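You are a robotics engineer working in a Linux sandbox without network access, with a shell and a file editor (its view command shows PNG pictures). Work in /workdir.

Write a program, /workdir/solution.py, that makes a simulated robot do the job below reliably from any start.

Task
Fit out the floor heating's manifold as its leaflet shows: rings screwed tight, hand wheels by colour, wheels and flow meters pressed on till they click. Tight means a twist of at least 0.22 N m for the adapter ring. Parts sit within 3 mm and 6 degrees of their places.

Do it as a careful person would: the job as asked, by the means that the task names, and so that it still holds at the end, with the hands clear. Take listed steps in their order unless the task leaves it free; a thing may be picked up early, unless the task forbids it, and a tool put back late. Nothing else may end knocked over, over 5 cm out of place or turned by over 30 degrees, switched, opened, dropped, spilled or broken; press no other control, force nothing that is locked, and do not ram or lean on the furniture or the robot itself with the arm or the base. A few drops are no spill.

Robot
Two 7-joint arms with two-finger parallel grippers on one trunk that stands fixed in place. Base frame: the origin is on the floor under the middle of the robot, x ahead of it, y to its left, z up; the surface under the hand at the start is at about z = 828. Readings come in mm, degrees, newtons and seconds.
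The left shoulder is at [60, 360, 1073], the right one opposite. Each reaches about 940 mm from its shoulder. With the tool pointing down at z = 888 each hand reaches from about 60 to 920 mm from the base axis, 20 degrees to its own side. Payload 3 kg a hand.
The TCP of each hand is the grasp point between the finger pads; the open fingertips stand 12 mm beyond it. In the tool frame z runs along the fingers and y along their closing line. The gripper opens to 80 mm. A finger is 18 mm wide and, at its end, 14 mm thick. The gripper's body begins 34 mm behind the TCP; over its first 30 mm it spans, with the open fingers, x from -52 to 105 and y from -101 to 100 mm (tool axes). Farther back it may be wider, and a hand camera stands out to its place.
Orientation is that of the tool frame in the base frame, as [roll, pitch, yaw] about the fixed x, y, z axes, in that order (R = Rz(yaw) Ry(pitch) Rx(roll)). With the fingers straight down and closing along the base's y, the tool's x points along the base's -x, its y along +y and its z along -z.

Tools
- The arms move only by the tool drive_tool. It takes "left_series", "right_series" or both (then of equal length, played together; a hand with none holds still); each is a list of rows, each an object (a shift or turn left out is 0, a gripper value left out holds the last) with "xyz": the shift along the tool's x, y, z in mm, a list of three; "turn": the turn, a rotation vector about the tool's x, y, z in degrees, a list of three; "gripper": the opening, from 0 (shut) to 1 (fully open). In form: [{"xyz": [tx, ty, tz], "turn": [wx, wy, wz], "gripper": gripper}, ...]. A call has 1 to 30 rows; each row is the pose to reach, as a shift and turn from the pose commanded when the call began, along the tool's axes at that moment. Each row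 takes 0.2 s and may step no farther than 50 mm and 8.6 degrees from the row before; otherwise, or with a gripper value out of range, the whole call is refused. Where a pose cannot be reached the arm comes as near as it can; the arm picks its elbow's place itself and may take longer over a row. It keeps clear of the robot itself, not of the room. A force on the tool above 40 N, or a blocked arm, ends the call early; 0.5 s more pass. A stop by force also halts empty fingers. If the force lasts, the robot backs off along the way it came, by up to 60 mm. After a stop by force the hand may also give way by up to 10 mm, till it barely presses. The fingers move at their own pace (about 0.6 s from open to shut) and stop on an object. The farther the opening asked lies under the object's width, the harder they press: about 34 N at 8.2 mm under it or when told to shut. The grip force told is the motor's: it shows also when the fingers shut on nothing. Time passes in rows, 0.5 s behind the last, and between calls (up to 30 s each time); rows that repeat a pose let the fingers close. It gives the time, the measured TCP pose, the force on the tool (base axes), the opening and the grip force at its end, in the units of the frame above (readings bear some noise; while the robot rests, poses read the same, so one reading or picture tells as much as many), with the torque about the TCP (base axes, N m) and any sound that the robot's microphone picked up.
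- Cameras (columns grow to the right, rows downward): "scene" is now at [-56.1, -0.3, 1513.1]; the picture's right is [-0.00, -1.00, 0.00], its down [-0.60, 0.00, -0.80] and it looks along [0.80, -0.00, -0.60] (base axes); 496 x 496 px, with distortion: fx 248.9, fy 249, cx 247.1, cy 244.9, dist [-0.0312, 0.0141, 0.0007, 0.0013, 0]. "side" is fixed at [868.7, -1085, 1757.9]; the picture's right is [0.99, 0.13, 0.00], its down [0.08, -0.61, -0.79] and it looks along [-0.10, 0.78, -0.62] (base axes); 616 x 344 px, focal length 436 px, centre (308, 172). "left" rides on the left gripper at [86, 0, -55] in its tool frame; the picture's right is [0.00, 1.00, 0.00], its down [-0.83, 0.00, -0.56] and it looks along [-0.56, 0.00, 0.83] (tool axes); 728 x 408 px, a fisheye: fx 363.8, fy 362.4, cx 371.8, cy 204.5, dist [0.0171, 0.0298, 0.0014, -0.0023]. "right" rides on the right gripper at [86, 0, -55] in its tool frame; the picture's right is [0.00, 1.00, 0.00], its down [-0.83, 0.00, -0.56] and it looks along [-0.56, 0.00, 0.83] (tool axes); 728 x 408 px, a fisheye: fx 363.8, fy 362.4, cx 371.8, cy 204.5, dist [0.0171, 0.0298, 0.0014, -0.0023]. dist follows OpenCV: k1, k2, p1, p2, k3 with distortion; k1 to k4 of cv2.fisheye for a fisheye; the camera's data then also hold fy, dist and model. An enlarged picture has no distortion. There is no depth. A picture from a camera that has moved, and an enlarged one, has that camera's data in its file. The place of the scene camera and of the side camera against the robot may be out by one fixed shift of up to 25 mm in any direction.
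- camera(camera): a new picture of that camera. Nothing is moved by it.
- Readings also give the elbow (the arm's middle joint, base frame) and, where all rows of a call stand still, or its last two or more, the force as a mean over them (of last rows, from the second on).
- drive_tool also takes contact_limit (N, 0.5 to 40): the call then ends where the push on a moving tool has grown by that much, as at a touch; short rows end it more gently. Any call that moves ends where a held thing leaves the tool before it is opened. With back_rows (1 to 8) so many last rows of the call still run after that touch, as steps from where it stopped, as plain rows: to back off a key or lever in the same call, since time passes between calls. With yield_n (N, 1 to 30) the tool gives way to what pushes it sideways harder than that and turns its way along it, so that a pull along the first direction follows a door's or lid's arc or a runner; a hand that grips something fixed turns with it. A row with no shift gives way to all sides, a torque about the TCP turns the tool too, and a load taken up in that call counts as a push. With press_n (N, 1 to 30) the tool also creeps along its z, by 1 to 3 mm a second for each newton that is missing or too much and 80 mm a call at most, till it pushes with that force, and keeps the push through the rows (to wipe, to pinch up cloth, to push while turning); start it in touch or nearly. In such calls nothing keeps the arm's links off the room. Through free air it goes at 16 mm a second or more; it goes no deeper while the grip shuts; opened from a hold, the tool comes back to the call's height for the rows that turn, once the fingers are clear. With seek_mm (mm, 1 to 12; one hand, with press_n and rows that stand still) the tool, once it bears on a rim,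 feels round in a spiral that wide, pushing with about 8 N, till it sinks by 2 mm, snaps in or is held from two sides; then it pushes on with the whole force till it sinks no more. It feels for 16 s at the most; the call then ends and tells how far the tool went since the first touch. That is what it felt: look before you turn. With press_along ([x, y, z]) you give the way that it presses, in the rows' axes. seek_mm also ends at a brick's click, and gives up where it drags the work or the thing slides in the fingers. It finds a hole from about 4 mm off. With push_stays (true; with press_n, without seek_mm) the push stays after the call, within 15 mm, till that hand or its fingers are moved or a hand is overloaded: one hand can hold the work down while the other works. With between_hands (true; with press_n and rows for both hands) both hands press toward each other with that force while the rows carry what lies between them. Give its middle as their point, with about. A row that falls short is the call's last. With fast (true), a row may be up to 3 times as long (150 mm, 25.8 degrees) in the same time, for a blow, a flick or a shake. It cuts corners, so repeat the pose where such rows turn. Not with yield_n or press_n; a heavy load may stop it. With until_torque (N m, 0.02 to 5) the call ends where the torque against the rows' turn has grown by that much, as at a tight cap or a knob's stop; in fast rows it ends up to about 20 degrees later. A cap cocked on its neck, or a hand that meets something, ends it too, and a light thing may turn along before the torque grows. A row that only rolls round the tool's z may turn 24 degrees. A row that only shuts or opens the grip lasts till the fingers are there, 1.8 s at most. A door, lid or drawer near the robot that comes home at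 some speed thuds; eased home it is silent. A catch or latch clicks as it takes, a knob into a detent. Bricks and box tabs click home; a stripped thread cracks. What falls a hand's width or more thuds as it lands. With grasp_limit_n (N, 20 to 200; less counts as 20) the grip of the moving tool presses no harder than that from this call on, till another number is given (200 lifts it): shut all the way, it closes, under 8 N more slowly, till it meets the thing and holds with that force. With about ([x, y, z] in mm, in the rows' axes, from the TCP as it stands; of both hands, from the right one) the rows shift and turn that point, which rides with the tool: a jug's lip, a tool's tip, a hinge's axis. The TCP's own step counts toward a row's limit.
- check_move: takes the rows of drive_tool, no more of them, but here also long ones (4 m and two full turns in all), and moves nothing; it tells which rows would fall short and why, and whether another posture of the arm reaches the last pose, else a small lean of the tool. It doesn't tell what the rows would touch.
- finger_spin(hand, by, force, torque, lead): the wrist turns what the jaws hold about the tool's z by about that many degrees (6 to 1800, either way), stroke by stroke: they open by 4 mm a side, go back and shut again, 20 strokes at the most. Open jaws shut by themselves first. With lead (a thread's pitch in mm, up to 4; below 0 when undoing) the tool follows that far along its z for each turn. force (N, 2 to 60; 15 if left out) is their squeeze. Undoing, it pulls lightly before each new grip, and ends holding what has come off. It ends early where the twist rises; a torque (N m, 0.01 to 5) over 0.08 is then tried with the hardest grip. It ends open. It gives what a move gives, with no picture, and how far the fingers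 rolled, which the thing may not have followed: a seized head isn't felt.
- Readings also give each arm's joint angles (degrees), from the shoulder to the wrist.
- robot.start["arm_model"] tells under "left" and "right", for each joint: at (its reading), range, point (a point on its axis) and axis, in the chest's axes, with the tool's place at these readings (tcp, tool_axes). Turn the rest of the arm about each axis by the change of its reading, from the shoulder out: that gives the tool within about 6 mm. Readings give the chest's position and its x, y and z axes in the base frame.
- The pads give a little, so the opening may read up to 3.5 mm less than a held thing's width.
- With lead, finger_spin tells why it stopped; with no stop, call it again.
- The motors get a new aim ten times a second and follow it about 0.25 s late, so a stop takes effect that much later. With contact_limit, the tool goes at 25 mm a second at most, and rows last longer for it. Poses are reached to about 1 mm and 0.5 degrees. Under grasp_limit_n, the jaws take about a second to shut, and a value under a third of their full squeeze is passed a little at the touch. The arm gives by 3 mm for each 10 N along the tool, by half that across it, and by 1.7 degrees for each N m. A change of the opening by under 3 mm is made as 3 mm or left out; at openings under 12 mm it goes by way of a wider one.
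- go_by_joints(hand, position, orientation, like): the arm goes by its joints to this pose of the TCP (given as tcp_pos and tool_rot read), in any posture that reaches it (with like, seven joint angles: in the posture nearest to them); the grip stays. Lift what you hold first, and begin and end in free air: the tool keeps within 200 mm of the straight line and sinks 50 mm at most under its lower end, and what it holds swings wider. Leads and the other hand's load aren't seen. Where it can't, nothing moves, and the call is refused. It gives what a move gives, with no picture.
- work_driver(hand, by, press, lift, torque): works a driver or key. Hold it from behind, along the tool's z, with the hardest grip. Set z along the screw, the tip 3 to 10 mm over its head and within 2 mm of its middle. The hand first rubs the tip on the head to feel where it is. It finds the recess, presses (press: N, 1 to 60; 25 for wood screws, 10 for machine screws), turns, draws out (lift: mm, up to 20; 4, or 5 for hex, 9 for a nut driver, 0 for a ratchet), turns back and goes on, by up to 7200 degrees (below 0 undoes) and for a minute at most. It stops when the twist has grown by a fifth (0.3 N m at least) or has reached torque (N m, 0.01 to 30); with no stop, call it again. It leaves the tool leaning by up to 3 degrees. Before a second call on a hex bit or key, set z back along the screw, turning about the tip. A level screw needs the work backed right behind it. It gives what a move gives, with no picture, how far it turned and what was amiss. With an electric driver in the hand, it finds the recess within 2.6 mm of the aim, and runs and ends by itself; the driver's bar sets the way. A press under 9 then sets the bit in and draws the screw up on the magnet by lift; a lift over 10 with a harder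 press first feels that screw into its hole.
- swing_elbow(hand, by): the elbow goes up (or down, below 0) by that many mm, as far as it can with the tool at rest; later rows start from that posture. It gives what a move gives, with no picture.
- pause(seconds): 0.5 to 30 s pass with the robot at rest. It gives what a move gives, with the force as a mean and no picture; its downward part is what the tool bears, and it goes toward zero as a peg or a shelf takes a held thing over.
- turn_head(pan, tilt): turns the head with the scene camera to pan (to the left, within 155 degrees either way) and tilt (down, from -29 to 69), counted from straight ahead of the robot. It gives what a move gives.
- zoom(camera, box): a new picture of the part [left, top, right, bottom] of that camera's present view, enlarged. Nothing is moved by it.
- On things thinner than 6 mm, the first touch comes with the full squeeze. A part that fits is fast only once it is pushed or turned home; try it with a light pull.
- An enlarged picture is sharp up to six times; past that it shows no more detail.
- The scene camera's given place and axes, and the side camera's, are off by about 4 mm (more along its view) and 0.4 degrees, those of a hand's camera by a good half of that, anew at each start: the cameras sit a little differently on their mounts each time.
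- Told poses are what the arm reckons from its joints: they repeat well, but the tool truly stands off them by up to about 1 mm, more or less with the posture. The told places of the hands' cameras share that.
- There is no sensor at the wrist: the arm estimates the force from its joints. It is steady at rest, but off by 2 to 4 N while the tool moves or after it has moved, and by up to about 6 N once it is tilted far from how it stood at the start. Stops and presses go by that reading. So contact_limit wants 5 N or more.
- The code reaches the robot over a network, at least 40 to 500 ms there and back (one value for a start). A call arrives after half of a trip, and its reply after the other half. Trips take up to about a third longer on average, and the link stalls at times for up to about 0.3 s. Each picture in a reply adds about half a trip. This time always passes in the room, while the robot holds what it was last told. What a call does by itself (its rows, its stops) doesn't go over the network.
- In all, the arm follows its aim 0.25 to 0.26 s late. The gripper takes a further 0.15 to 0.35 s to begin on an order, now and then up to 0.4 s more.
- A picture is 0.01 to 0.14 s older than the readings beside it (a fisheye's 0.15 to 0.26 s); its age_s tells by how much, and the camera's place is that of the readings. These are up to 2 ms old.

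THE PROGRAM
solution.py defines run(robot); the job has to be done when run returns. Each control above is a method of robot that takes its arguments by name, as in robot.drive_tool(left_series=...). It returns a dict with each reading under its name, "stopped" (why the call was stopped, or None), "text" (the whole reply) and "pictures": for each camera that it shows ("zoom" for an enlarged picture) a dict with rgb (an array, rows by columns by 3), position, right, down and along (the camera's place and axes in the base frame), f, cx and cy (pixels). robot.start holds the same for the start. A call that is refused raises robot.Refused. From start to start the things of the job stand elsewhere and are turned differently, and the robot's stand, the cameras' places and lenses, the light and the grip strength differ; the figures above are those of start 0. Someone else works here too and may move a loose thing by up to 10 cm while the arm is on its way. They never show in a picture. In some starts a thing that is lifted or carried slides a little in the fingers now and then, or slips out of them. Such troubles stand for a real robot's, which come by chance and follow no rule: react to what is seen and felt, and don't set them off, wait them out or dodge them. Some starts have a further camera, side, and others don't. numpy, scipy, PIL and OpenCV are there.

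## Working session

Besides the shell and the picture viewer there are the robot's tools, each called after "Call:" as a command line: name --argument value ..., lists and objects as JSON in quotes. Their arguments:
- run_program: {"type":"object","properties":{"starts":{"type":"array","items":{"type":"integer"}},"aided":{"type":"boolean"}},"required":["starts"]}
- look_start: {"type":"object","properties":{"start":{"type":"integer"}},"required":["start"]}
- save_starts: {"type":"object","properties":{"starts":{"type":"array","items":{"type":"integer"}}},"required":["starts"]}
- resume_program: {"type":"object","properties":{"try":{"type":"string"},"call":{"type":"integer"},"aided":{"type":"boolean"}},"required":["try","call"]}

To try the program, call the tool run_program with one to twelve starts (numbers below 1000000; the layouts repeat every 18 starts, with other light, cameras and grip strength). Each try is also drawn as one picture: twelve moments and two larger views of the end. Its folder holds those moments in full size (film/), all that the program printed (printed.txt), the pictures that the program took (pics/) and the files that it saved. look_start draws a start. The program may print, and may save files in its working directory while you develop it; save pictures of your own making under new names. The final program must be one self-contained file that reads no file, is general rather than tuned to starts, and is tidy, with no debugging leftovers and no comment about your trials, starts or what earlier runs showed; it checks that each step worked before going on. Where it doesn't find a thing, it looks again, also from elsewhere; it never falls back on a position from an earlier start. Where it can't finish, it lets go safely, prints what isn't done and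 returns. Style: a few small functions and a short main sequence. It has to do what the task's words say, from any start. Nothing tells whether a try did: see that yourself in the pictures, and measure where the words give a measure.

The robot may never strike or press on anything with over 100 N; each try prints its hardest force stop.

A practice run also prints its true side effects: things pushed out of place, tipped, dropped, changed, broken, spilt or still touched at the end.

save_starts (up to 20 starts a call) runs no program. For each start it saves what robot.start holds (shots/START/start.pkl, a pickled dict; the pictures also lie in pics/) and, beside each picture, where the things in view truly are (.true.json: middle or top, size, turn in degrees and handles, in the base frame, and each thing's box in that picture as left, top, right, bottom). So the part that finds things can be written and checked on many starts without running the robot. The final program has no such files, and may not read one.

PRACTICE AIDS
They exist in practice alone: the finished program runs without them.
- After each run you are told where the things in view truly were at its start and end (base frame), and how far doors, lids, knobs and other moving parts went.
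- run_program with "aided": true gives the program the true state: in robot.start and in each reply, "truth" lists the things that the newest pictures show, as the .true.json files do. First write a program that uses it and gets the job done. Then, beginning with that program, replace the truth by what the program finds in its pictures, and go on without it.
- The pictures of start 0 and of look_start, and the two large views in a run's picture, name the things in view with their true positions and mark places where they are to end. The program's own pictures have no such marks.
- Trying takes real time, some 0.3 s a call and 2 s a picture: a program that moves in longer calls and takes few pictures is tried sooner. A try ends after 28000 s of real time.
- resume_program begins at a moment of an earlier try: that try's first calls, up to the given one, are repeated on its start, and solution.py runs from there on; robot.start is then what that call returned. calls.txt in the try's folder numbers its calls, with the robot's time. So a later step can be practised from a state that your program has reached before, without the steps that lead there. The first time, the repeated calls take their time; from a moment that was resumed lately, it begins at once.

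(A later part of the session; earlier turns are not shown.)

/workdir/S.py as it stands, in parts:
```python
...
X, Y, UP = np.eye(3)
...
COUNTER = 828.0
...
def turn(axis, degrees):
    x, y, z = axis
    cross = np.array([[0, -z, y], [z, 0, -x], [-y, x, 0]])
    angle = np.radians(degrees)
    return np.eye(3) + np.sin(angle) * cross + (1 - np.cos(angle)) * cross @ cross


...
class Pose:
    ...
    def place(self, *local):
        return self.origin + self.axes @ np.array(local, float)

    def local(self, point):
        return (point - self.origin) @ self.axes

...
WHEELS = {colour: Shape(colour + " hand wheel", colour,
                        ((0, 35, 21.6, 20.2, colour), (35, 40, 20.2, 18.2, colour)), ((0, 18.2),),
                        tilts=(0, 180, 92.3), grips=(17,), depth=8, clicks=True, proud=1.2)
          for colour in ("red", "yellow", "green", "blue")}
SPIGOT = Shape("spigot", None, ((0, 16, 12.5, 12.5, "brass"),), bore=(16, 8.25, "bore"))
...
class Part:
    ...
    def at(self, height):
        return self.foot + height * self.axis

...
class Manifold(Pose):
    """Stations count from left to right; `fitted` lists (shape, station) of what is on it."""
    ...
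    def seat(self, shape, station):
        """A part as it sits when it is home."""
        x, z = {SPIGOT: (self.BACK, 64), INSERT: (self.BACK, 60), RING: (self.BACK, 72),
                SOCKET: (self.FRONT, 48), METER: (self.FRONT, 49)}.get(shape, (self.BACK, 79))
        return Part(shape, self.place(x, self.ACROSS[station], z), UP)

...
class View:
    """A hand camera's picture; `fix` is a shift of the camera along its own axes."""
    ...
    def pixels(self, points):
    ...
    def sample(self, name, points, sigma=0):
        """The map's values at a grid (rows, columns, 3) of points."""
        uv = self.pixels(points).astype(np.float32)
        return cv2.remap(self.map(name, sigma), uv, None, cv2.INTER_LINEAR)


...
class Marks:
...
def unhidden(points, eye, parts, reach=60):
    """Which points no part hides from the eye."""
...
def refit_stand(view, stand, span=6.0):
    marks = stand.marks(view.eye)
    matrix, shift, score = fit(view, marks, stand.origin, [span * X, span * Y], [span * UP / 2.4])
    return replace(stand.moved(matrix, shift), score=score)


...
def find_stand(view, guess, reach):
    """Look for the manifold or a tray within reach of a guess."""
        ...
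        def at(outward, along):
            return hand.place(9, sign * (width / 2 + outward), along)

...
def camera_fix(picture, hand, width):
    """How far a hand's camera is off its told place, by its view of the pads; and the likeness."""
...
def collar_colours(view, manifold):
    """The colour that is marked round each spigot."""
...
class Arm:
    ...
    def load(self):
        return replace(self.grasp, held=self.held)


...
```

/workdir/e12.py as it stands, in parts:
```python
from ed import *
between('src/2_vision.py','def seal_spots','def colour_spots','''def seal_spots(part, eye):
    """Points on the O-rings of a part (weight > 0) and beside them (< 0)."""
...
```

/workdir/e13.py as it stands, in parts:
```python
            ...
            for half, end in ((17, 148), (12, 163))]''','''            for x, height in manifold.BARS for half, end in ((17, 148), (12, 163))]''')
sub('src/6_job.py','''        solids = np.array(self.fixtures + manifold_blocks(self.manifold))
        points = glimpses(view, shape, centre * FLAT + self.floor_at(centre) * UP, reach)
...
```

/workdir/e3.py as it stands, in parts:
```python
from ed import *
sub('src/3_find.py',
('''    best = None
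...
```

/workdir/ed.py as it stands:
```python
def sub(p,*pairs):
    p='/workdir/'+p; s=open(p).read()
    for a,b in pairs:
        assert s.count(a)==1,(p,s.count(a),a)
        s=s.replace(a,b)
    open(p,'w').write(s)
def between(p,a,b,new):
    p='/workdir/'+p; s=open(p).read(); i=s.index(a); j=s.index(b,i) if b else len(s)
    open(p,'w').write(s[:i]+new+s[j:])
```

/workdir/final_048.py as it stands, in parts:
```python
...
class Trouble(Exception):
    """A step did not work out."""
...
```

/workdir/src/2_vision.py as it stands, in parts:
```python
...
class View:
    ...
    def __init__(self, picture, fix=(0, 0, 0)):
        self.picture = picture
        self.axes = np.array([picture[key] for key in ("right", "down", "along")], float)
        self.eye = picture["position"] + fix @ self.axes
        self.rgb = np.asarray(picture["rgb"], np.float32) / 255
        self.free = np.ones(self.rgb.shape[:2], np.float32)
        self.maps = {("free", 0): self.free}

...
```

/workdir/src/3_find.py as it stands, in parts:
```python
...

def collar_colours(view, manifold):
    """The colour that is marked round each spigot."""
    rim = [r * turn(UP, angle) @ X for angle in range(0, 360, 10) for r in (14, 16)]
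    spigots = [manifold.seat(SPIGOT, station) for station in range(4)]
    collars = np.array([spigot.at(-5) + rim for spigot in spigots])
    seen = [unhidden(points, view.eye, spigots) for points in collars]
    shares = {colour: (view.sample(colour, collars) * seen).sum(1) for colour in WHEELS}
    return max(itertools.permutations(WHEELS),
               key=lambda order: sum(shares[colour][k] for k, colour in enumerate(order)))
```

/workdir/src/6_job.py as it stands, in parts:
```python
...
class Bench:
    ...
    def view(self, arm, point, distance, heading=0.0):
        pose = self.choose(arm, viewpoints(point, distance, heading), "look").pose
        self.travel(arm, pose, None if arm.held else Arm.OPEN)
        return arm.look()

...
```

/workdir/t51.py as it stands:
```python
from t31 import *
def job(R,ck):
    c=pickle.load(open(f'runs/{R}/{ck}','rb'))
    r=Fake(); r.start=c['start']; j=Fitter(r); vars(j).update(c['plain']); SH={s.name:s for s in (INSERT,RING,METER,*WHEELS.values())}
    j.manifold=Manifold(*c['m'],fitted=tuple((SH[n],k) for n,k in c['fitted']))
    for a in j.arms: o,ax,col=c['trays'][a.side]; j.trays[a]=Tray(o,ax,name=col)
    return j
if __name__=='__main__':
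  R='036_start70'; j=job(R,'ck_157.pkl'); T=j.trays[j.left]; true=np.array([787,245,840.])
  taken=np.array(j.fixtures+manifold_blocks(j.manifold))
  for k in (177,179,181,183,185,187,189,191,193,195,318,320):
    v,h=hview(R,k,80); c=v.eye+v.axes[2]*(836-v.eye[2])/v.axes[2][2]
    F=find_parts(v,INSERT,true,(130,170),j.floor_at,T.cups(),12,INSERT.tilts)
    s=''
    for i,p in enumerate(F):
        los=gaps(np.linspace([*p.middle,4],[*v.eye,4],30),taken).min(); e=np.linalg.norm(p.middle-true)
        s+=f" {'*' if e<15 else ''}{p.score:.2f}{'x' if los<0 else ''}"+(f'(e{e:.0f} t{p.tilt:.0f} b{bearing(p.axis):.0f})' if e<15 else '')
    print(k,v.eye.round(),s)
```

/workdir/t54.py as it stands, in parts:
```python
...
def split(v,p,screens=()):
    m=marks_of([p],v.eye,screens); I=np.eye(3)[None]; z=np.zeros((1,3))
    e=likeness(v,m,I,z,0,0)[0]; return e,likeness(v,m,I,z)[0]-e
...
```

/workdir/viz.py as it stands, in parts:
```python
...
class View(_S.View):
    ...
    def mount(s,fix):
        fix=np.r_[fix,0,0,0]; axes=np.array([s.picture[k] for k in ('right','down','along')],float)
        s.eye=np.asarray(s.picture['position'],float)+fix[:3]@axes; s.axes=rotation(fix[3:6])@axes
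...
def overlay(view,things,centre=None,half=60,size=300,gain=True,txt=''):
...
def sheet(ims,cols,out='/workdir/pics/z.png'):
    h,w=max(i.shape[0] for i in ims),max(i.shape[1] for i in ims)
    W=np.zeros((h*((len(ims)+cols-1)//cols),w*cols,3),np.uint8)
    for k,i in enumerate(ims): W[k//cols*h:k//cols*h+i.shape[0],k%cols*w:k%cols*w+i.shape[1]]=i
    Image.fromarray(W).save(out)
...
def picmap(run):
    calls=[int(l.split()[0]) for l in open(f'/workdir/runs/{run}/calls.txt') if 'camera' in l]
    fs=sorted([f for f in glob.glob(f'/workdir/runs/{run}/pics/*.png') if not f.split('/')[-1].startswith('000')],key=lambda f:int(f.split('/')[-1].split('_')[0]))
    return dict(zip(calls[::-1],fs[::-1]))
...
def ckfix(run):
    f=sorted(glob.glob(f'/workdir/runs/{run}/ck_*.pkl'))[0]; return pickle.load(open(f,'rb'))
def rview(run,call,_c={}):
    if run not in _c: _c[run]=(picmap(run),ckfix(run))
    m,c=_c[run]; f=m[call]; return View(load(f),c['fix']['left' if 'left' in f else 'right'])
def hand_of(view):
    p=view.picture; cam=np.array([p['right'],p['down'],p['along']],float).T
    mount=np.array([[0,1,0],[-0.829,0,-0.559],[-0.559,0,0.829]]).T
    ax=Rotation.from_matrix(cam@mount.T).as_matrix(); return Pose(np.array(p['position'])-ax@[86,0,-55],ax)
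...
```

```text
start 306: the program ran to its end; ended at 1566 s after 925 calls; force stops 0; side effects: none; picture: runs/050_start306/film.png
truly, at the start (base frame, mm): heating manifold middle [711.0, -13.0, 868.0], turned -91.0 degrees; valve insert middle [662.0, 281.0, 852.0], turned 93.0 degrees; valve insert middle [724.0, 333.0, 852.0], turned -8.0 degrees; valve insert middle [746.0, 276.0, 852.0], turned 138.0 degrees; valve insert middle [656.0, 356.0, 852.0], turned 167.0 degrees; adapter ring middle [606.0, 396.0, 840.0], turned -87.0 degrees; red hand wheel middle [626.0, -242.0, 852.0], turned 3.0 degrees; flow meter middle [707.0, -403.0, 863.0], turned -98.0 degrees; adapter ring middle [610.0, 332.0, 840.0], turned -87.0 degrees; yellow hand wheel middle [720.0, -340.0, 852.0], turned -98.0 degrees; flow meter middle [727.0, -457.0, 844.0], turned -114.0 degrees; adapter ring middle [613.0, 268.0, 840.0], turned -87.0 degrees; green hand wheel middle [604.0, -333.0, 852.0], turned -81.0 degrees; flow meter middle [659.0, -389.0, 844.0], turned 113.0 degrees; adapter ring middle [641.0, 211.0, 840.0], turned -2.0 degrees; blue hand wheel middle [731.0, -267.0, 852.0], turned -98.0 degrees
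truly, at the end (base frame, mm): heating manifold middle [708.0, -14.0, 868.0], turned -92.0 degrees; valve insert middle [753.0, 77.0, 908.0], turned -154.0 degrees; valve insert middle [746.0, -108.0, 908.0], turned -32.0 degrees; valve insert middle [748.0, -46.0, 908.0], turned 117.0 degrees; valve insert middle [751.0, 15.0, 908.0], turned -165.0 degrees; adapter ring middle [754.0, 78.0, 908.0], turned 177.0 degrees; red hand wheel middle [754.0, 78.0, 927.0], turned 11.0 degrees; flow meter middle [676.0, 81.0, 909.0], turned -80.0 degrees; adapter ring middle [746.0, -108.0, 908.0], turned -126.0 degrees; yellow hand wheel middle [751.0, 16.0, 927.0], turned -94.0 degrees; flow meter middle [668.0, -105.0, 909.0], turned -130.0 degrees; adapter ring middle [748.0, -46.0, 908.0], turned -135.0 degrees; green hand wheel middle [748.0, -46.0, 927.0], turned -2.0 degrees; flow meter middle [673.0, 19.0, 909.0], turned -153.0 degrees; adapter ring middle [751.0, 16.0, 908.0], turned 21.0 degrees; blue hand wheel middle [746.0, -108.0, 927.0], turned -83.0 degrees
TROUBLE 96 pick the valve insert has slipped out of the fingers
Mishap: the valve insert has slipped out of the fingers.
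TROUBLE 149 set_jaws the valve insert has slipped out of the fingers
Mishap: the valve insert has slipped out of the fingers.
TROUBLE 160 pick something is in the way of the left fingers
Mishap: something is in the way of the left fingers.
TROUBLE 172 pick something is in the way of the left fingers
Mishap: something is in the way of the left fingers.
TROUBLE 184 pick something is in the way of the left fingers
Mishap: something is in the way of the left fingers.
TROUBLE 593 pick the green hand wheel is no longer where it was
Mishap: the green hand wheel is no longer where it was.
TROUBLE 644 set_jaws the blue hand wheel has slipped out of the fingers
Mishap: the blue hand wheel has slipped out of the fingers.
TROUBLE 886 set_jaws the flow meter has slipped out of the fingers
Mishap: the flow meter has slipped out of the fingers.
real 4185 cpu 149 sim 1565.9

start 307: the program ran to its end; ended at 1779 s after 1134 calls; force stops 2, the hardest at 41 N; side effects: mf meter1 on the floor; picture: runs/050_start307/film.png
truly, at the start (base frame, mm): heating manifold middle [701.0, 22.0, 868.0], turned -91.0 degrees; valve insert middle [721.0, 345.0, 852.0], turned -85.0 degrees; valve insert middle [784.0, 424.0, 852.0], turned 34.0 degrees; valve insert middle [724.0, 291.0, 852.0], turned 83.0 degrees; valve insert middle [808.0, 281.0, 852.0], turned -153.0 degrees; adapter ring middle [673.0, 444.0, 840.0], turned -87.0 degrees; red hand wheel middle [665.0, -208.0, 852.0], turned 123.0 degrees; flow meter middle [741.0, -319.0, 844.0], turned 70.0 degrees; adapter ring middle [676.0, 380.0, 840.0], turned -87.0 degrees; yellow hand wheel middle [756.0, -271.0, 852.0], turned -85.0 degrees; flow meter middle [697.0, -393.0, 844.0], turned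 -175.0 degrees; adapter ring middle [679.0, 316.0, 840.0], turned -87.0 degrees; green hand wheel middle [653.0, -279.0, 852.0], turned -85.0 degrees; flow meter middle [688.0, -342.0, 863.0], turned -85.0 degrees; adapter ring middle [682.0, 252.0, 840.0], turned -87.0 degrees; blue hand wheel middle [734.0, -197.0, 852.0], turned 8.0 degrees
truly, at the end (base frame, mm): heating manifold middle [700.0, 22.0, 868.0], turned -92.0 degrees; valve insert middle [738.0, -72.0, 908.0], turned -105.0 degrees; valve insert middle [740.0, -11.0, 908.0], turned 13.0 degrees; valve insert middle [742.0, 51.0, 908.0], turned 58.0 degrees; valve insert middle [745.0, 113.0, 908.0], turned 170.0 degrees; adapter ring middle [745.0, 113.0, 908.0], turned 153.0 degrees; red hand wheel middle [745.0, 113.0, 927.0], turned 119.0 degrees; flow meter middle [665.0, 54.0, 909.0], turned -142.0 degrees; adapter ring middle [738.0, -73.0, 908.0], turned -130.0 degrees; yellow hand wheel middle [743.0, 51.0, 927.0], turned 13.0 degrees; flow meter middle [658.0, 47.0, 12.0], turned -102.0 degrees; adapter ring middle [740.0, -11.0, 908.0], turned -144.0 degrees; green hand wheel middle [740.0, -11.0, 927.0], turned -46.0 degrees; flow meter middle [667.0, 116.0, 909.0], turned -54.0 degrees; adapter ring middle [743.0, 51.0, 908.0], turned -82.0 degrees; blue hand wheel middle [738.0, -73.0, 927.0], turned -23.0 degrees
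TROUBLE 130 set_jaws the valve insert has slipped out of the fingers
Mishap: the valve insert has slipped out of the fingers.
TROUBLE 596 set_jaws the blue hand wheel has slipped out of the fingers
Mishap: the blue hand wheel has slipped out of the fingers.
TROUBLE 635 press_home the blue hand wheel does not click
Mishap: the blue hand wheel does not click.
TROUBLE 659 press_home the blue hand wheel does not click
Mishap: the blue hand wheel does not click.
TROUBLE 856 pick something is in the way of the right fingers
Mishap: something is in the way of the right fingers.
TROUBLE 941 draw_manifold the left hand finds no room to draw the manifold near
Mishap: the left hand finds no room to draw the manifold near.
TROUBLE 965 draw_manifold the left hand finds no room to draw the manifold near
Mishap: the left hand finds no room to draw the manifold near.
TROUBLE 989 draw_manifold the left hand finds no room to draw the manifold near
Mishap: the left hand finds no room to draw the manifold near.
TROUBLE 1013 draw_manifold the left hand finds no room to draw the manifold near
Mishap: the left hand finds no room to draw the manifold near.
TROUBLE 1037 draw_manifold the left hand finds no room to draw the manifold near
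Mishap: the left hand finds no room to draw the manifold near.
TROUBLE 1061 draw_manifold the left hand finds no room to draw the manifold near
Mishap: the left hand finds no room to draw the manifold near.
TROUBLE 1085 draw_manifold the left hand finds no room to draw the manifold near
Mishap: the left hand finds no room to draw the manifold near.
TROUBLE 1109 draw_manifold the left hand finds no room to draw the manifold near
Mishap: the left hand finds no room to draw the manifold near.
TROUBLE 1133 draw_manifold the left hand finds no room to draw the manifold near
Mishap: the left hand finds no room to draw the manifold near.
GAVE UP 22 the left hand finds no room to draw the manifold near
real 4516 cpu 143 sim 1778.7

start 308: the program ran to its end; ended at 1826 s after 1059 calls; force stops 0; side effects: none; picture: runs/050_start308/film.png
truly, at the start (base frame, mm): heating manifold middle [782.0, -80.0, 868.0], turned -92.0 degrees; valve insert middle [781.0, 328.0, 852.0], turned 116.0 degrees; valve insert middle [853.0, 158.0, 852.0], turned 46.0 degrees; valve insert middle [775.0, 208.0, 852.0], turned 152.0 degrees; valve insert middle [789.0, 138.0, 852.0], turned -88.0 degrees; adapter ring middle [694.0, 346.0, 840.0], turned -152.0 degrees; red hand wheel middle [716.0, -312.0, 852.0], turned 104.0 degrees; flow meter middle [844.0, -440.0, 844.0], turned 127.0 degrees; adapter ring middle [769.0, 278.0, 840.0], turned 77.0 degrees; yellow hand wheel middle [819.0, -375.0, 852.0], turned -91.0 degrees; flow meter middle [784.0, -492.0, 863.0], turned -91.0 degrees; adapter ring middle [702.0, 227.0, 840.0], turned 61.0 degrees; green hand wheel middle [700.0, -382.0, 852.0], turned 4.0 degrees; flow meter middle [744.0, -439.0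, 863.0], turned -91.0 degrees; adapter ring middle [724.0, 150.0, 840.0], turned -89.0 degrees; blue hand wheel middle [790.0, -293.0, 852.0], turned -39.0 degrees
truly, at the end (base frame, mm): heating manifold middle [743.0, -81.0, 868.0], turned -94.0 degrees; valve insert middle [792.0, 9.0, 908.0], turned 91.0 degrees; valve insert middle [782.0, -115.0, 908.0], turned 26.0 degrees; valve insert middle [787.0, -53.0, 908.0], turned 143.0 degrees; valve insert middle [778.0, -176.0, 908.0], turned -116.0 degrees; adapter ring middle [792.0, 9.0, 908.0], turned 115.0 degrees; red hand wheel middle [792.0, 9.0, 927.0], turned 101.0 degrees; flow meter middle [754.0, -242.0, 848.0], turned -105.0 degrees; adapter ring middle [782.0, -115.0, 908.0], turned 25.0 degrees; yellow hand wheel middle [787.0, -53.0, 927.0], turned -51.0 degrees; flow meter middle [705.0, -109.0, 909.0], turned -69.0 degrees; adapter ring middle [778.0, -177.0, 908.0], turned -102.0 degrees; green hand wheel middle [782.0, -115.0, 927.0], turned 68.0 degrees; flow meter middle [714.0, 14.0, 909.0], turned -71.0 degrees; adapter ring middle [787.0, -53.0, 908.0], turned -65.0 degrees; blue hand wheel middle [778.0, -177.0, 927.0], turned 89.0 degrees
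TROUBLE 159 set_jaws the valve insert has slipped out of the fingers
Mishap: the valve insert has slipped out of the fingers.
TROUBLE 171 pick the left hand did not get there: stopped in row 3 (left hand): the hel
Mishap: the left hand did not get there: stopped in row 3 (left hand): the held thing left the tool; the commanded pose is now the measured one.
TROUBLE 172 get_clear the valve insert has slipped out of the fingers
TROUBLE 640 set_jaws the blue hand wheel has slipped out of the fingers
Mishap: the blue hand wheel has slipped out of the fingers.
TROUBLE 853 set_jaws the flow meter has slipped out of the fingers
Mishap: the flow meter has slipped out of the fingers.
TROUBLE 879 draw_manifold the left hand finds no room to draw the manifold near
Mishap: the left hand finds no room to draw the manifold near.
TROUBLE 909 draw_manifold the left hand finds no room to draw the manifold near
Mishap: the left hand finds no room to draw the manifold near.
TROUBLE 933 draw_manifold the left hand finds no room to draw the manifold near
Mishap: the left hand finds no room to draw the manifold near.
TROUBLE 959 draw_manifold the left hand finds no room to draw the manifold near
Mishap: the left hand finds no room to draw the manifold near.
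TROUBLE 979 draw_manifold the left hand finds no room to draw the manifold near
Mishap: the left hand finds no room to draw the manifold near.
TROUBLE 1008 draw_manifold the left hand finds no room to draw the manifold near
Mishap: the left hand finds no room to draw the manifold near.
TROUBLE 1034 draw_manifold the left hand finds no room to draw the manifold near
Mishap: the left hand finds no room to draw the manifold near.
TROUBLE 1058 draw_manifold the left hand finds no room to draw the manifold near
Mishap: the left hand finds no room to draw the manifold near.
Stopped, because the left hand finds no room to draw the manifold near. Not done: flow meter at station 4.
real 4390 cpu 153 sim 1825.8

start 309: the program ran to its end; ended at 1871 s after 1113 calls; force stops 0; side effects: none; picture: runs/050_start309/film.png
truly, at the start (base frame, mm): heating manifold middle [710.0, -15.0, 868.0], turned -92.0 degrees; valve insert middle [747.0, 243.0, 852.0], turned 74.0 degrees; valve insert middle [685.0, 362.0, 852.0], turned -118.0 degrees; valve insert middle [681.0, 295.0, 852.0], turned 103.0 degrees; valve insert middle [661.0, 205.0, 852.0], turned -26.0 degrees; adapter ring middle [614.0, 403.0, 840.0], turned -90.0 degrees; red hand wheel middle [607.0, -256.0, 852.0], turned -85.0 degrees; flow meter middle [747.0, -403.0, 844.0], turned 77.0 degrees; adapter ring middle [594.0, 336.0, 840.0], turned -69.0 degrees; yellow hand wheel middle [698.0, -329.0, 852.0], turned -90.0 degrees; flow meter middle [661.0, -462.0, 863.0], turned -41.0 degrees; adapter ring middle [613.0, 275.0, 840.0], turned -90.0 degrees; green hand wheel middle [613.0, -329.0, 852.0], turned -85.0 degrees; flow meter middle [607.0, -395.0, 844.0], turned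 -150.0 degrees; adapter ring middle [595.0, 200.0, 840.0], turned 97.0 degrees; blue hand wheel middle [692.0, -267.0, 852.0], turned 13.0 degrees
truly, at the end (base frame, mm): heating manifold middle [711.0, -13.0, 868.0], turned -93.0 degrees; valve insert middle [755.0, 15.0, 908.0], turned 43.0 degrees; valve insert middle [747.0, -108.0, 908.0], turned -140.0 degrees; valve insert middle [759.0, 77.0, 908.0], turned 113.0 degrees; valve insert middle [751.0, -47.0, 908.0], turned -36.0 degrees; adapter ring middle [755.0, 15.0, 908.0], turned 152.0 degrees; red hand wheel middle [758.0, 77.0, 927.0], turned -43.0 degrees; flow meter middle [772.0, -175.0, 840.0], turned 59.0 degrees; adapter ring middle [747.0, -109.0, 908.0], turned -108.0 degrees; yellow hand wheel middle [755.0, 15.0, 927.0], turned -17.0 degrees; flow meter middle [677.0, 20.0, 909.0], turned -20.0 degrees; adapter ring middle [751.0, -47.0, 908.0], turned -140.0 degrees; green hand wheel middle [751.0, -47.0, 927.0], turned -59.0 degrees; flow meter middle [673.0, -42.0, 909.0], turned -151.0 degrees; adapter ring middle [758.0, 77.0, 908.0], turned 89.0 degrees; blue hand wheel middle [747.0, -109.0, 927.0], turned -65.0 degrees
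TROUBLE 88 pick the valve insert is no longer where it was
Mishap: the valve insert is no longer where it was.
TROUBLE 166 set_jaws the valve insert has slipped out of the fingers
Mishap: the valve insert has slipped out of the fingers.
TROUBLE 218 lay_down the valve insert has slipped out of the fingers
Mishap: the valve insert has slipped out of the fingers.
TROUBLE 657 set_jaws the blue hand wheel has slipped out of the fingers
Mishap: the blue hand wheel has slipped out of the fingers.
TROUBLE 663 pick the blue hand wheel is no longer where it was
Mishap: the blue hand wheel is no longer where it was.
TROUBLE 718 pick something is in the way of the right fingers
Mishap: something is in the way of the right fingers.
TROUBLE 914 set_jaws the flow meter has slipped out of the fingers
Mishap: the flow meter has slipped out of the fingers.
TROUBLE 938 draw_manifold the left hand finds no room to draw the manifold near
Mishap: the left hand finds no room to draw the manifold near.
TROUBLE 962 draw_manifold the left hand finds no room to draw the manifold near
Mishap: the left hand finds no room to draw the manifold near.
TROUBLE 988 draw_manifold the left hand finds no room to draw the manifold near
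Mishap: the left hand finds no room to draw the manifold near.
TROUBLE 1014 draw_manifold the left hand finds no room to draw the manifold near
Mishap: the left hand finds no room to draw the manifold near.
TROUBLE 1038 draw_manifold the left hand finds no room to draw the manifold near
Mishap: the left hand finds no room to draw the manifold near.
TROUBLE 1064 draw_manifold the left hand finds no room to draw the manifold near
Mishap: the left hand finds no room to draw the manifold near.
TROUBLE 1088 draw_manifold the left hand finds no room to draw the manifold near
Mishap: the left hand finds no room to draw the manifold near.
TROUBLE 1112 draw_manifold the left hand finds no room to draw the manifold near
Mishap: the left hand finds no room to draw the manifold near.
Stopped, because the left hand finds no room to draw the manifold near. Not done: flow meter at station 4.
real 4350 cpu 159 sim 1870.7
```

```bash
cd /workdir; head -20 runs/050_start300/log.txt | cut -c1-200; cat > t79.py <<'EOF'
from t71 import *
R='050_start300'
c=ckfix(R); print(c['plain']['colours'],c['n'])
m=picmap(R); ims=[]
M0=Manifold(*c['m'])
for k in sorted(m):
    if k>c['n']: break
    v=rview(R,k); s=refit_stand(v,M0,8)
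    if s.score>1.0:
        s=refit_stand(v,s,2)
        rim = [r * turn(UP, angle) @ X for angle in range(0, 360, 10) for r in (14, 16)]
        spigots = [s.seat(SPIGOT, station) for station in range(4)]
        collars = np.array([spigot.at(-5) + rim for spigot in spigots])
        seen = [unhidden(points, v.eye, spigots) for points in collars]
        print(k,m[k][-12:],collar_colours(v,s),{col:(v.sample(col, collars) * seen).sum(1).round(0).tolist() for col in WHEELS})
        last=k,v,s
    if k in (20,21,22,23): pass
    if s.score>1.0: 
        u=v.pixels(s.place(42,0,60)).astype(int); im=(v.rgb[max(u[1]-45,0):u[1]+45,max(u[0]-190,0):u[0]+190]*255).astype(np.uint8); im=cv2.resize(im,None,fx=2,fy=2,interpolation=cv2.INTER_CUBIC); cv2.putText(im,str(k),(3,14),0,.5,(255,255,0)); ims.append(im)
sheet(ims[-8:],2)
EOF
python3 t79.py
```

```text
[   4    8] search <[788.3 -11.  828. ] y-2.5 s1.73>
[  11   23] calibrate [0.7 0.6 4.9]
[  13   26] view_manifold <[789.3 -10.6 828. ] y-2.6 s1.82>
[  15   30] search <[ 760.1 -344.6  828. ] y2.2 s1.87>
[  22   42] calibrate [-0.2 -0.3 -0.5]
[  24   45] view_manifold <[788.7 -11.  828. ] y-2.5 s1.82>
[  26   48] search <[764.6 298.2 828. ] y-0.4 s1.71>
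[  28   50] -- done step 1
[  28   50] bring_near
[  28   50]   draw_manifold
[  28   50]     choose draw the manifold near <opt 0.2 at [790.5 -11.  868. ] h-3 lean7 span80+0>
[  31   58]     view_manifold <[788.9 -10.9 828. ] y-2.6 s1.84>
[  31   58]     choose draw the manifold near <opt 0.3 at [790.7 -11.  868. ] h-3 lean7 span80+0>
[  36   67]     feel_to False miss [-0.  -0.2 -0.2] F[-0.5  1.  -0.2]
[  38   71]     * drive_tool [758.7, -13.6, 881.2] [179.8, 7.8, 176.9] F [-0.2, 0.0, -2.3] M [0.01, -0.03, 0.08] w 80.0 g 0.1 q4 70.0 the force on the tool changed by as much as was asked; the command
[  38   71]     feel_to True miss [24.2 -5.2  3.2] F[-0.2  0.  -2.3]
[  39   72]     * drive_tool [770.5, -14.1, 881.3] [179.8, 7.7, 177.0] F [-1.6, 0.0, -0.6] M [-0.11, -0.11, 0.05] w 80.0 g 0.1 q4 65.2  []
[  42   75]     view_manifold <[767.9 -10.5 828. ] y-3.3 s1.90>
[  42   75]     choose draw the manifold near <opt 0.1 at [769.7 -10.6 868. ] h-3 lean7 span80+0>
[  47   84]     feel_to False miss [ 0.3 -0.3  0.3] F[-0.6 -0.6 -0.1]
('red', 'green', 'yellow', 'blue') 122
42 53_right.png ('red', 'yellow', 'green', 'blue') {'red': [18.0, 0.0, 0.0, 0.0], 'yellow': [0.0, 32.0, 12.0, 0.0], 'green': [0.0, 0.0, 4.0, 0.0], 'blue': [0.0, 0.0, 0.0, 13.0]}
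53 67_right.png ('red', 'yellow', 'green', 'blue') {'red': [19.0, 0.0, 0.0, 0.0], 'yellow': [0.0, 29.0, 4.0, 0.0], 'green': [0.0, 0.0, 0.0, 0.0], 'blue': [0.0, 0.0, 0.0, 12.0]}
56 071_left.png ('red', 'green', 'yellow', 'blue') {'red': [18.0, 0.0, 0.0, 0.0], 'yellow': [0.0, 1.0, 20.0, 0.0], 'green': [0.0, 0.0, 0.0, 0.0], 'blue': [0.0, 0.0, 0.0, 0.0]}
75 095_left.png ('red', 'green', 'yellow', 'blue') {'red': [28.0, 0.0, 0.0, 0.0], 'yellow': [0.0, 7.0, 10.0, 0.0], 'green': [0.0, 0.0, 0.0, 0.0], 'blue': [0.0, 0.0, 0.0, 0.0]}
90 112_left.png ('red', 'green', 'yellow', 'blue') {'red': [17.0, 0.0, 0.0, 0.0], 'yellow': [0.0, 5.0, 8.0, 0.0], 'green': [0.0, 0.0, 0.0, 0.0], 'blue': [0.0, 0.0, 0.0, 7.0]}
92 115_left.png ('red', 'green', 'yellow', 'blue') {'red': [15.0, 0.0, 0.0, 0.0], 'yellow': [0.0, 1.0, 21.0, 0.0], 'green': [0.0, 0.0, 0.0, 0.0], 'blue': [0.0, 0.0, 0.0, 0.0]}
107 132_left.png ('red', 'green', 'yellow', 'blue') {'red': [24.0, 0.0, 0.0, 0.0], 'yellow': [0.0, 2.0, 12.0, 0.0], 'green': [0.0, 0.0, 0.0, 0.0], 'blue': [0.0, 0.0, 0.0, 2.0]}
122 149_left.png ('red', 'green', 'yellow', 'blue') {'red': [16.0, 0.0, 0.0, 0.0], 'yellow': [0.0, 4.0, 10.0, 0.0], 'green': [0.0, 0.0, 0.0, 0.0], 'blue': [0.0, 0.0, 0.0, 2.0]}
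```

View /workdir/pics/z.png

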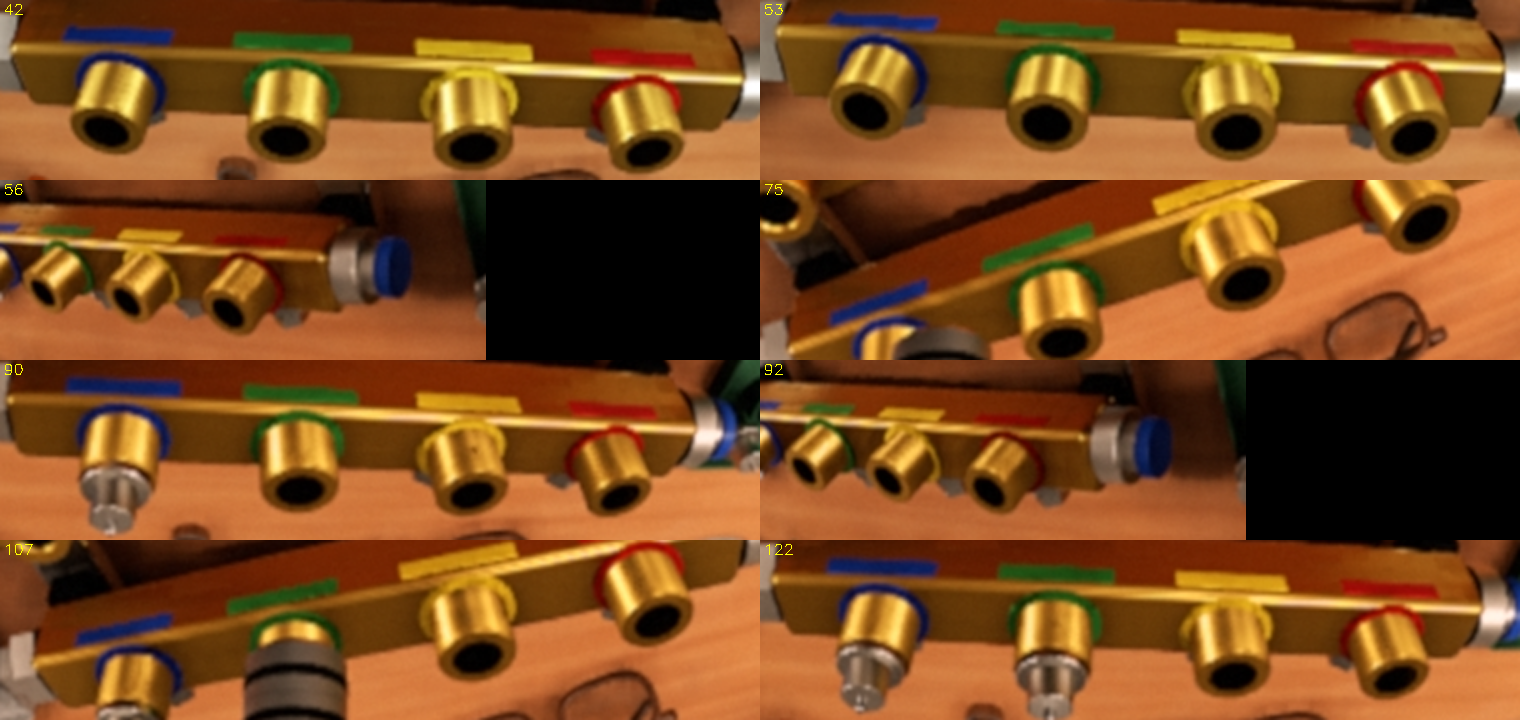

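```bash
cd /workdir && du -sh runs; ls -d runs/0{39,40,41,42,44,45,48,50}_* | wc -l; cat > t80.py <<'EOF'
# gather the two collar views of every run
from t71 import *
out=[]
for d in sorted(glob.glob('runs/0[345]*_start*')):
    R=os.path.basename(d)
    if int(R[:3]) not in (30,33,35,37,38,39,40,41,42,44,45,48,50): continue
    fs=sorted([f for f in glob.glob(d+'/pics/*.png') if not f.split('/')[-1].startswith('000')],key=lambda f:int(f.split('/')[-1].split('_')[0]))[:14]
    try:
        v=View(load(fs[0])); M0=find_stand(v,Manifold(np.array([720,0,COUNTER]),np.eye(3)),(150,150))
    except Exception as e: print(R,e); continue
    if M0.score<1.1: print(R,'no',M0.score); continue
    for side in ('right','left'):
        c=[]
        for f in fs[1:]:
            if side in f:
                v=View(load(f)); h=hand_of(v)
                if np.linalg.norm((h.origin-M0.origin)[:2])<110 and h.origin[2]<1075: c.append((f,v,h))
        if not c: print(R,side,'none'); continue
        f,v,h=c[-1]; fix=camera_fix(v.picture,h,80)[0]; v.mount(fix); s=refit_stand(v,refit_stand(v,M0,12),2)
        out.append((R,side,f,fix,s.origin,s.axes,s.score))
pickle.dump(out,open('collars.pkl','wb')); print(len(out),min(o[-1] for o in out))
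EOF
timeout 570 python3 t80.py
```

```text
7.0G	runs
82
188 0.37123779330694884
```

```bash
cd /workdir && cat > t81.py <<'EOF'
from t71 import *
D=pickle.load(open('collars.pkl','rb'))
print([(d[0],d[1],round(d[-1],2)) for d in D if d[-1]<1.3])
D=[d for d in D if d[-1]>1.3]
ims=[]
for R,side,f,fix,o,ax,sc in D[::23]:
    v=View(load(f),fix); M0=Manifold(o,ax)
    yy,zz=np.meshgrid(np.arange(135,-135,-.25),np.arange(66,24,-.25))
    P=o+np.stack([np.full_like(yy,26),yy,zz],-1)@ax.T
    im=cv2.remap(v.rgb,v.pixels(P).astype(np.float32),None,cv2.INTER_LINEAR); im=(im*255).astype(np.uint8)
    for z in (30,40,50,60): cv2.putText(im,f'-{z}',(0,int((66-z)*4)+4),0,.4,(0,255,255))
    for y in (31-20,31+20): cv2.line(im,((135-y)*4,150),((135-y)*4,168),(0,255,255))
    ims.append(im)
sheet(ims[:6],1)
EOF
python3 t81.py
```

```text
[('030_start38', 'right', np.float64(0.59)), ('030_start44', 'left', np.float64(0.51)), ('033_start62', 'left', np.float64(0.93)), ('035_start63', 'left', np.float64(0.37)), ('035_start66', 'right', np.float64(0.64)), ('035_start68', 'right', np.float64(0.6)), ('035_start70', 'left', np.float64(0.42)), ('040_start102', 'right', np.float64(0.54)), ('040_start106', 'left', np.float64(0.61)), ('040_start92', 'right', np.float64(0.95)), ('041_start54002', 'right', np.float64(0.6)), ('041_start72008', 'left', np.float64(0.86)), ('045_start214', 'left', np.float64(1.23)), ('045_start224', 'left', np.float64(0.9)), ('048_start236', 'right', np.float64(0.55)), ('050_start308', 'right', np.float64(0.59))]
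```

View /workdir/pics/z.png

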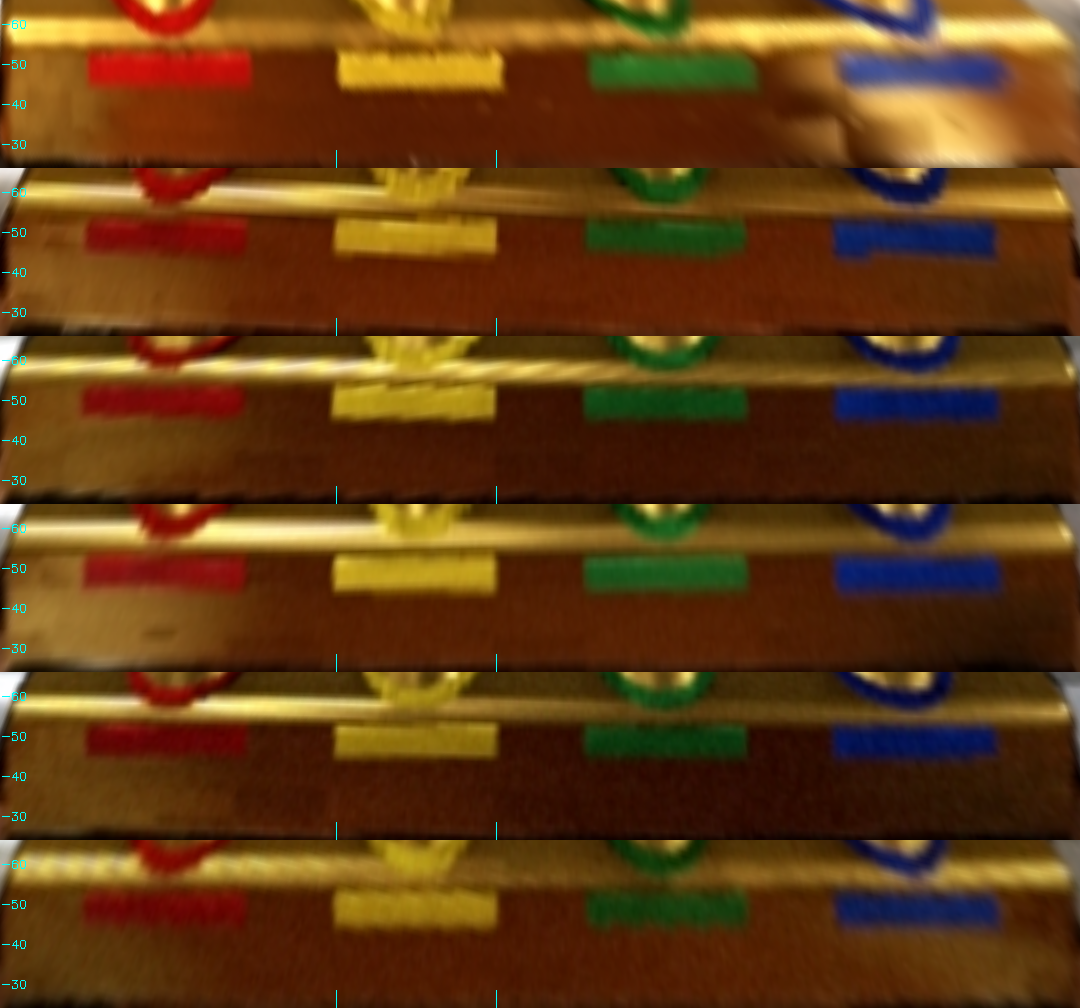

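```bash
cd /workdir && python3 - <<'EOF'
import ed
ed.between('src/3_find.py','def collar_colours',None,'''def label_colours(view, manifold):
    """Each station's colour, by the order of the hues of the labels on the back bar."""
    labels = np.array([[manifold.place(Manifold.BACK - 16, across + y, 48.5) for y in range(-15, 16)]
                       for across in Manifold.ACROSS])
    rgb = np.median(view.sample("rgb", labels), 1)
    hues = (cv2.cvtColor(rgb[None], cv2.COLOR_RGB2HSV)[0, :, 0] + 45) % 360
    if np.diff(np.sort(hues)).min() < 25:
        raise Trouble("the colours of the stations cannot be told apart")
    return [list(WHEELS)[rank] for rank in hues.argsort().argsort()]
''')
ed.sub('src/2_vision.py',('self.maps = {("free", 0): self.free}','self.maps = {("rgb", 0): self.rgb, ("free", 0): self.free}'))
ed.sub('src/6_job.py',('collar_colours','label_colours'))
EOF
cat > t82.py <<'EOF'
from t71 import *
import final_048 as OLD
D=[d for d in pickle.load(open('collars.pkl','rb')) if d[-1]>1.3]
H=[];bad=0;margins=[]
for R,side,f,fix,o,ax,sc in D:
    v=View(load(f),fix); M0=Manifold(o,ax)
    h=hand_of(v)
    labels = np.array([[M0.place(26, a + y, 48.5) for y in range(-15, 16)] for a in Manifold.ACROSS])
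    rgb=np.median(v.sample('rgb',labels),1); hsv=cv2.cvtColor(rgb[None],cv2.COLOR_RGB2HSV)[0]; H.append((hsv[:,0]+45)%360-45)
    try: new=label_colours(v,M0)
    except Trouble as e: new=str(e)
    old=OLD.collar_colours(v,OLD.Manifold(o,ax))
    if new!=list(WHEELS) or list(old)!=list(WHEELS): print(R,side,'new',new,'old',old,H[-1])
H=np.array(H); print(len(H)); print(np.percentile(H,[0,2,10,50,90,98,100],axis=0)); print(np.diff(H).min(0))
EOF
python3 t82.py
```

```text
041_start108016 left new the colours of the stations cannot be told apart old ('red', 'yellow', 'green', 'blue') [ 39.15  40.54 105.36 230.6 ]
048_start232 left new the colours of the stations cannot be told apart old ('red', 'yellow', 'green', 'blue') [ 33.1   43.56 107.92 229.08]
050_start300 left new ['red', 'yellow', 'green', 'blue'] old ('red', 'green', 'yellow', 'blue') [  3.13  40.75 109.78 225.27]
172
[[  0.12  40.54  98.98 223.94]
 [  0.61  41.56 104.92 224.33]
 [  1.07  43.91 109.14 225.13]
 [  1.88  46.6  115.22 226.52]
 [  3.23  48.87 121.25 228.19]
 [  5.2   50.39 124.18 231.3 ]
 [ 39.15  53.08 126.37 240.23]]
[ 1.39 51.32 98.89]
```

```bash
cd /workdir && cat > t83.py <<'EOF'
from t71 import *
D=[d for d in pickle.load(open('collars.pkl','rb')) if d[0] in ('041_start108016','048_start232') and d[1]=='left']
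ims=[]
for R,side,f,fix,o,ax,sc in D:
    v=View(load(f),fix); M0=Manifold(o,ax); print(M0.local(v.eye),f)
    labels = np.array([[M0.place(26, a + y, 48.5) for y in range(-15, 16,5)] for a in Manifold.ACROSS])
    ims.append(overlay(v,[labels.reshape(-1,3)],size=728))
sheet(ims,2)
EOF
python3 t83.py
```

```text
[-107.68  -19.91  261.56] runs/041_start108016/pics/053_left.png
[-105.66  -16.    255.89] runs/048_start232/pics/052_left.png
```

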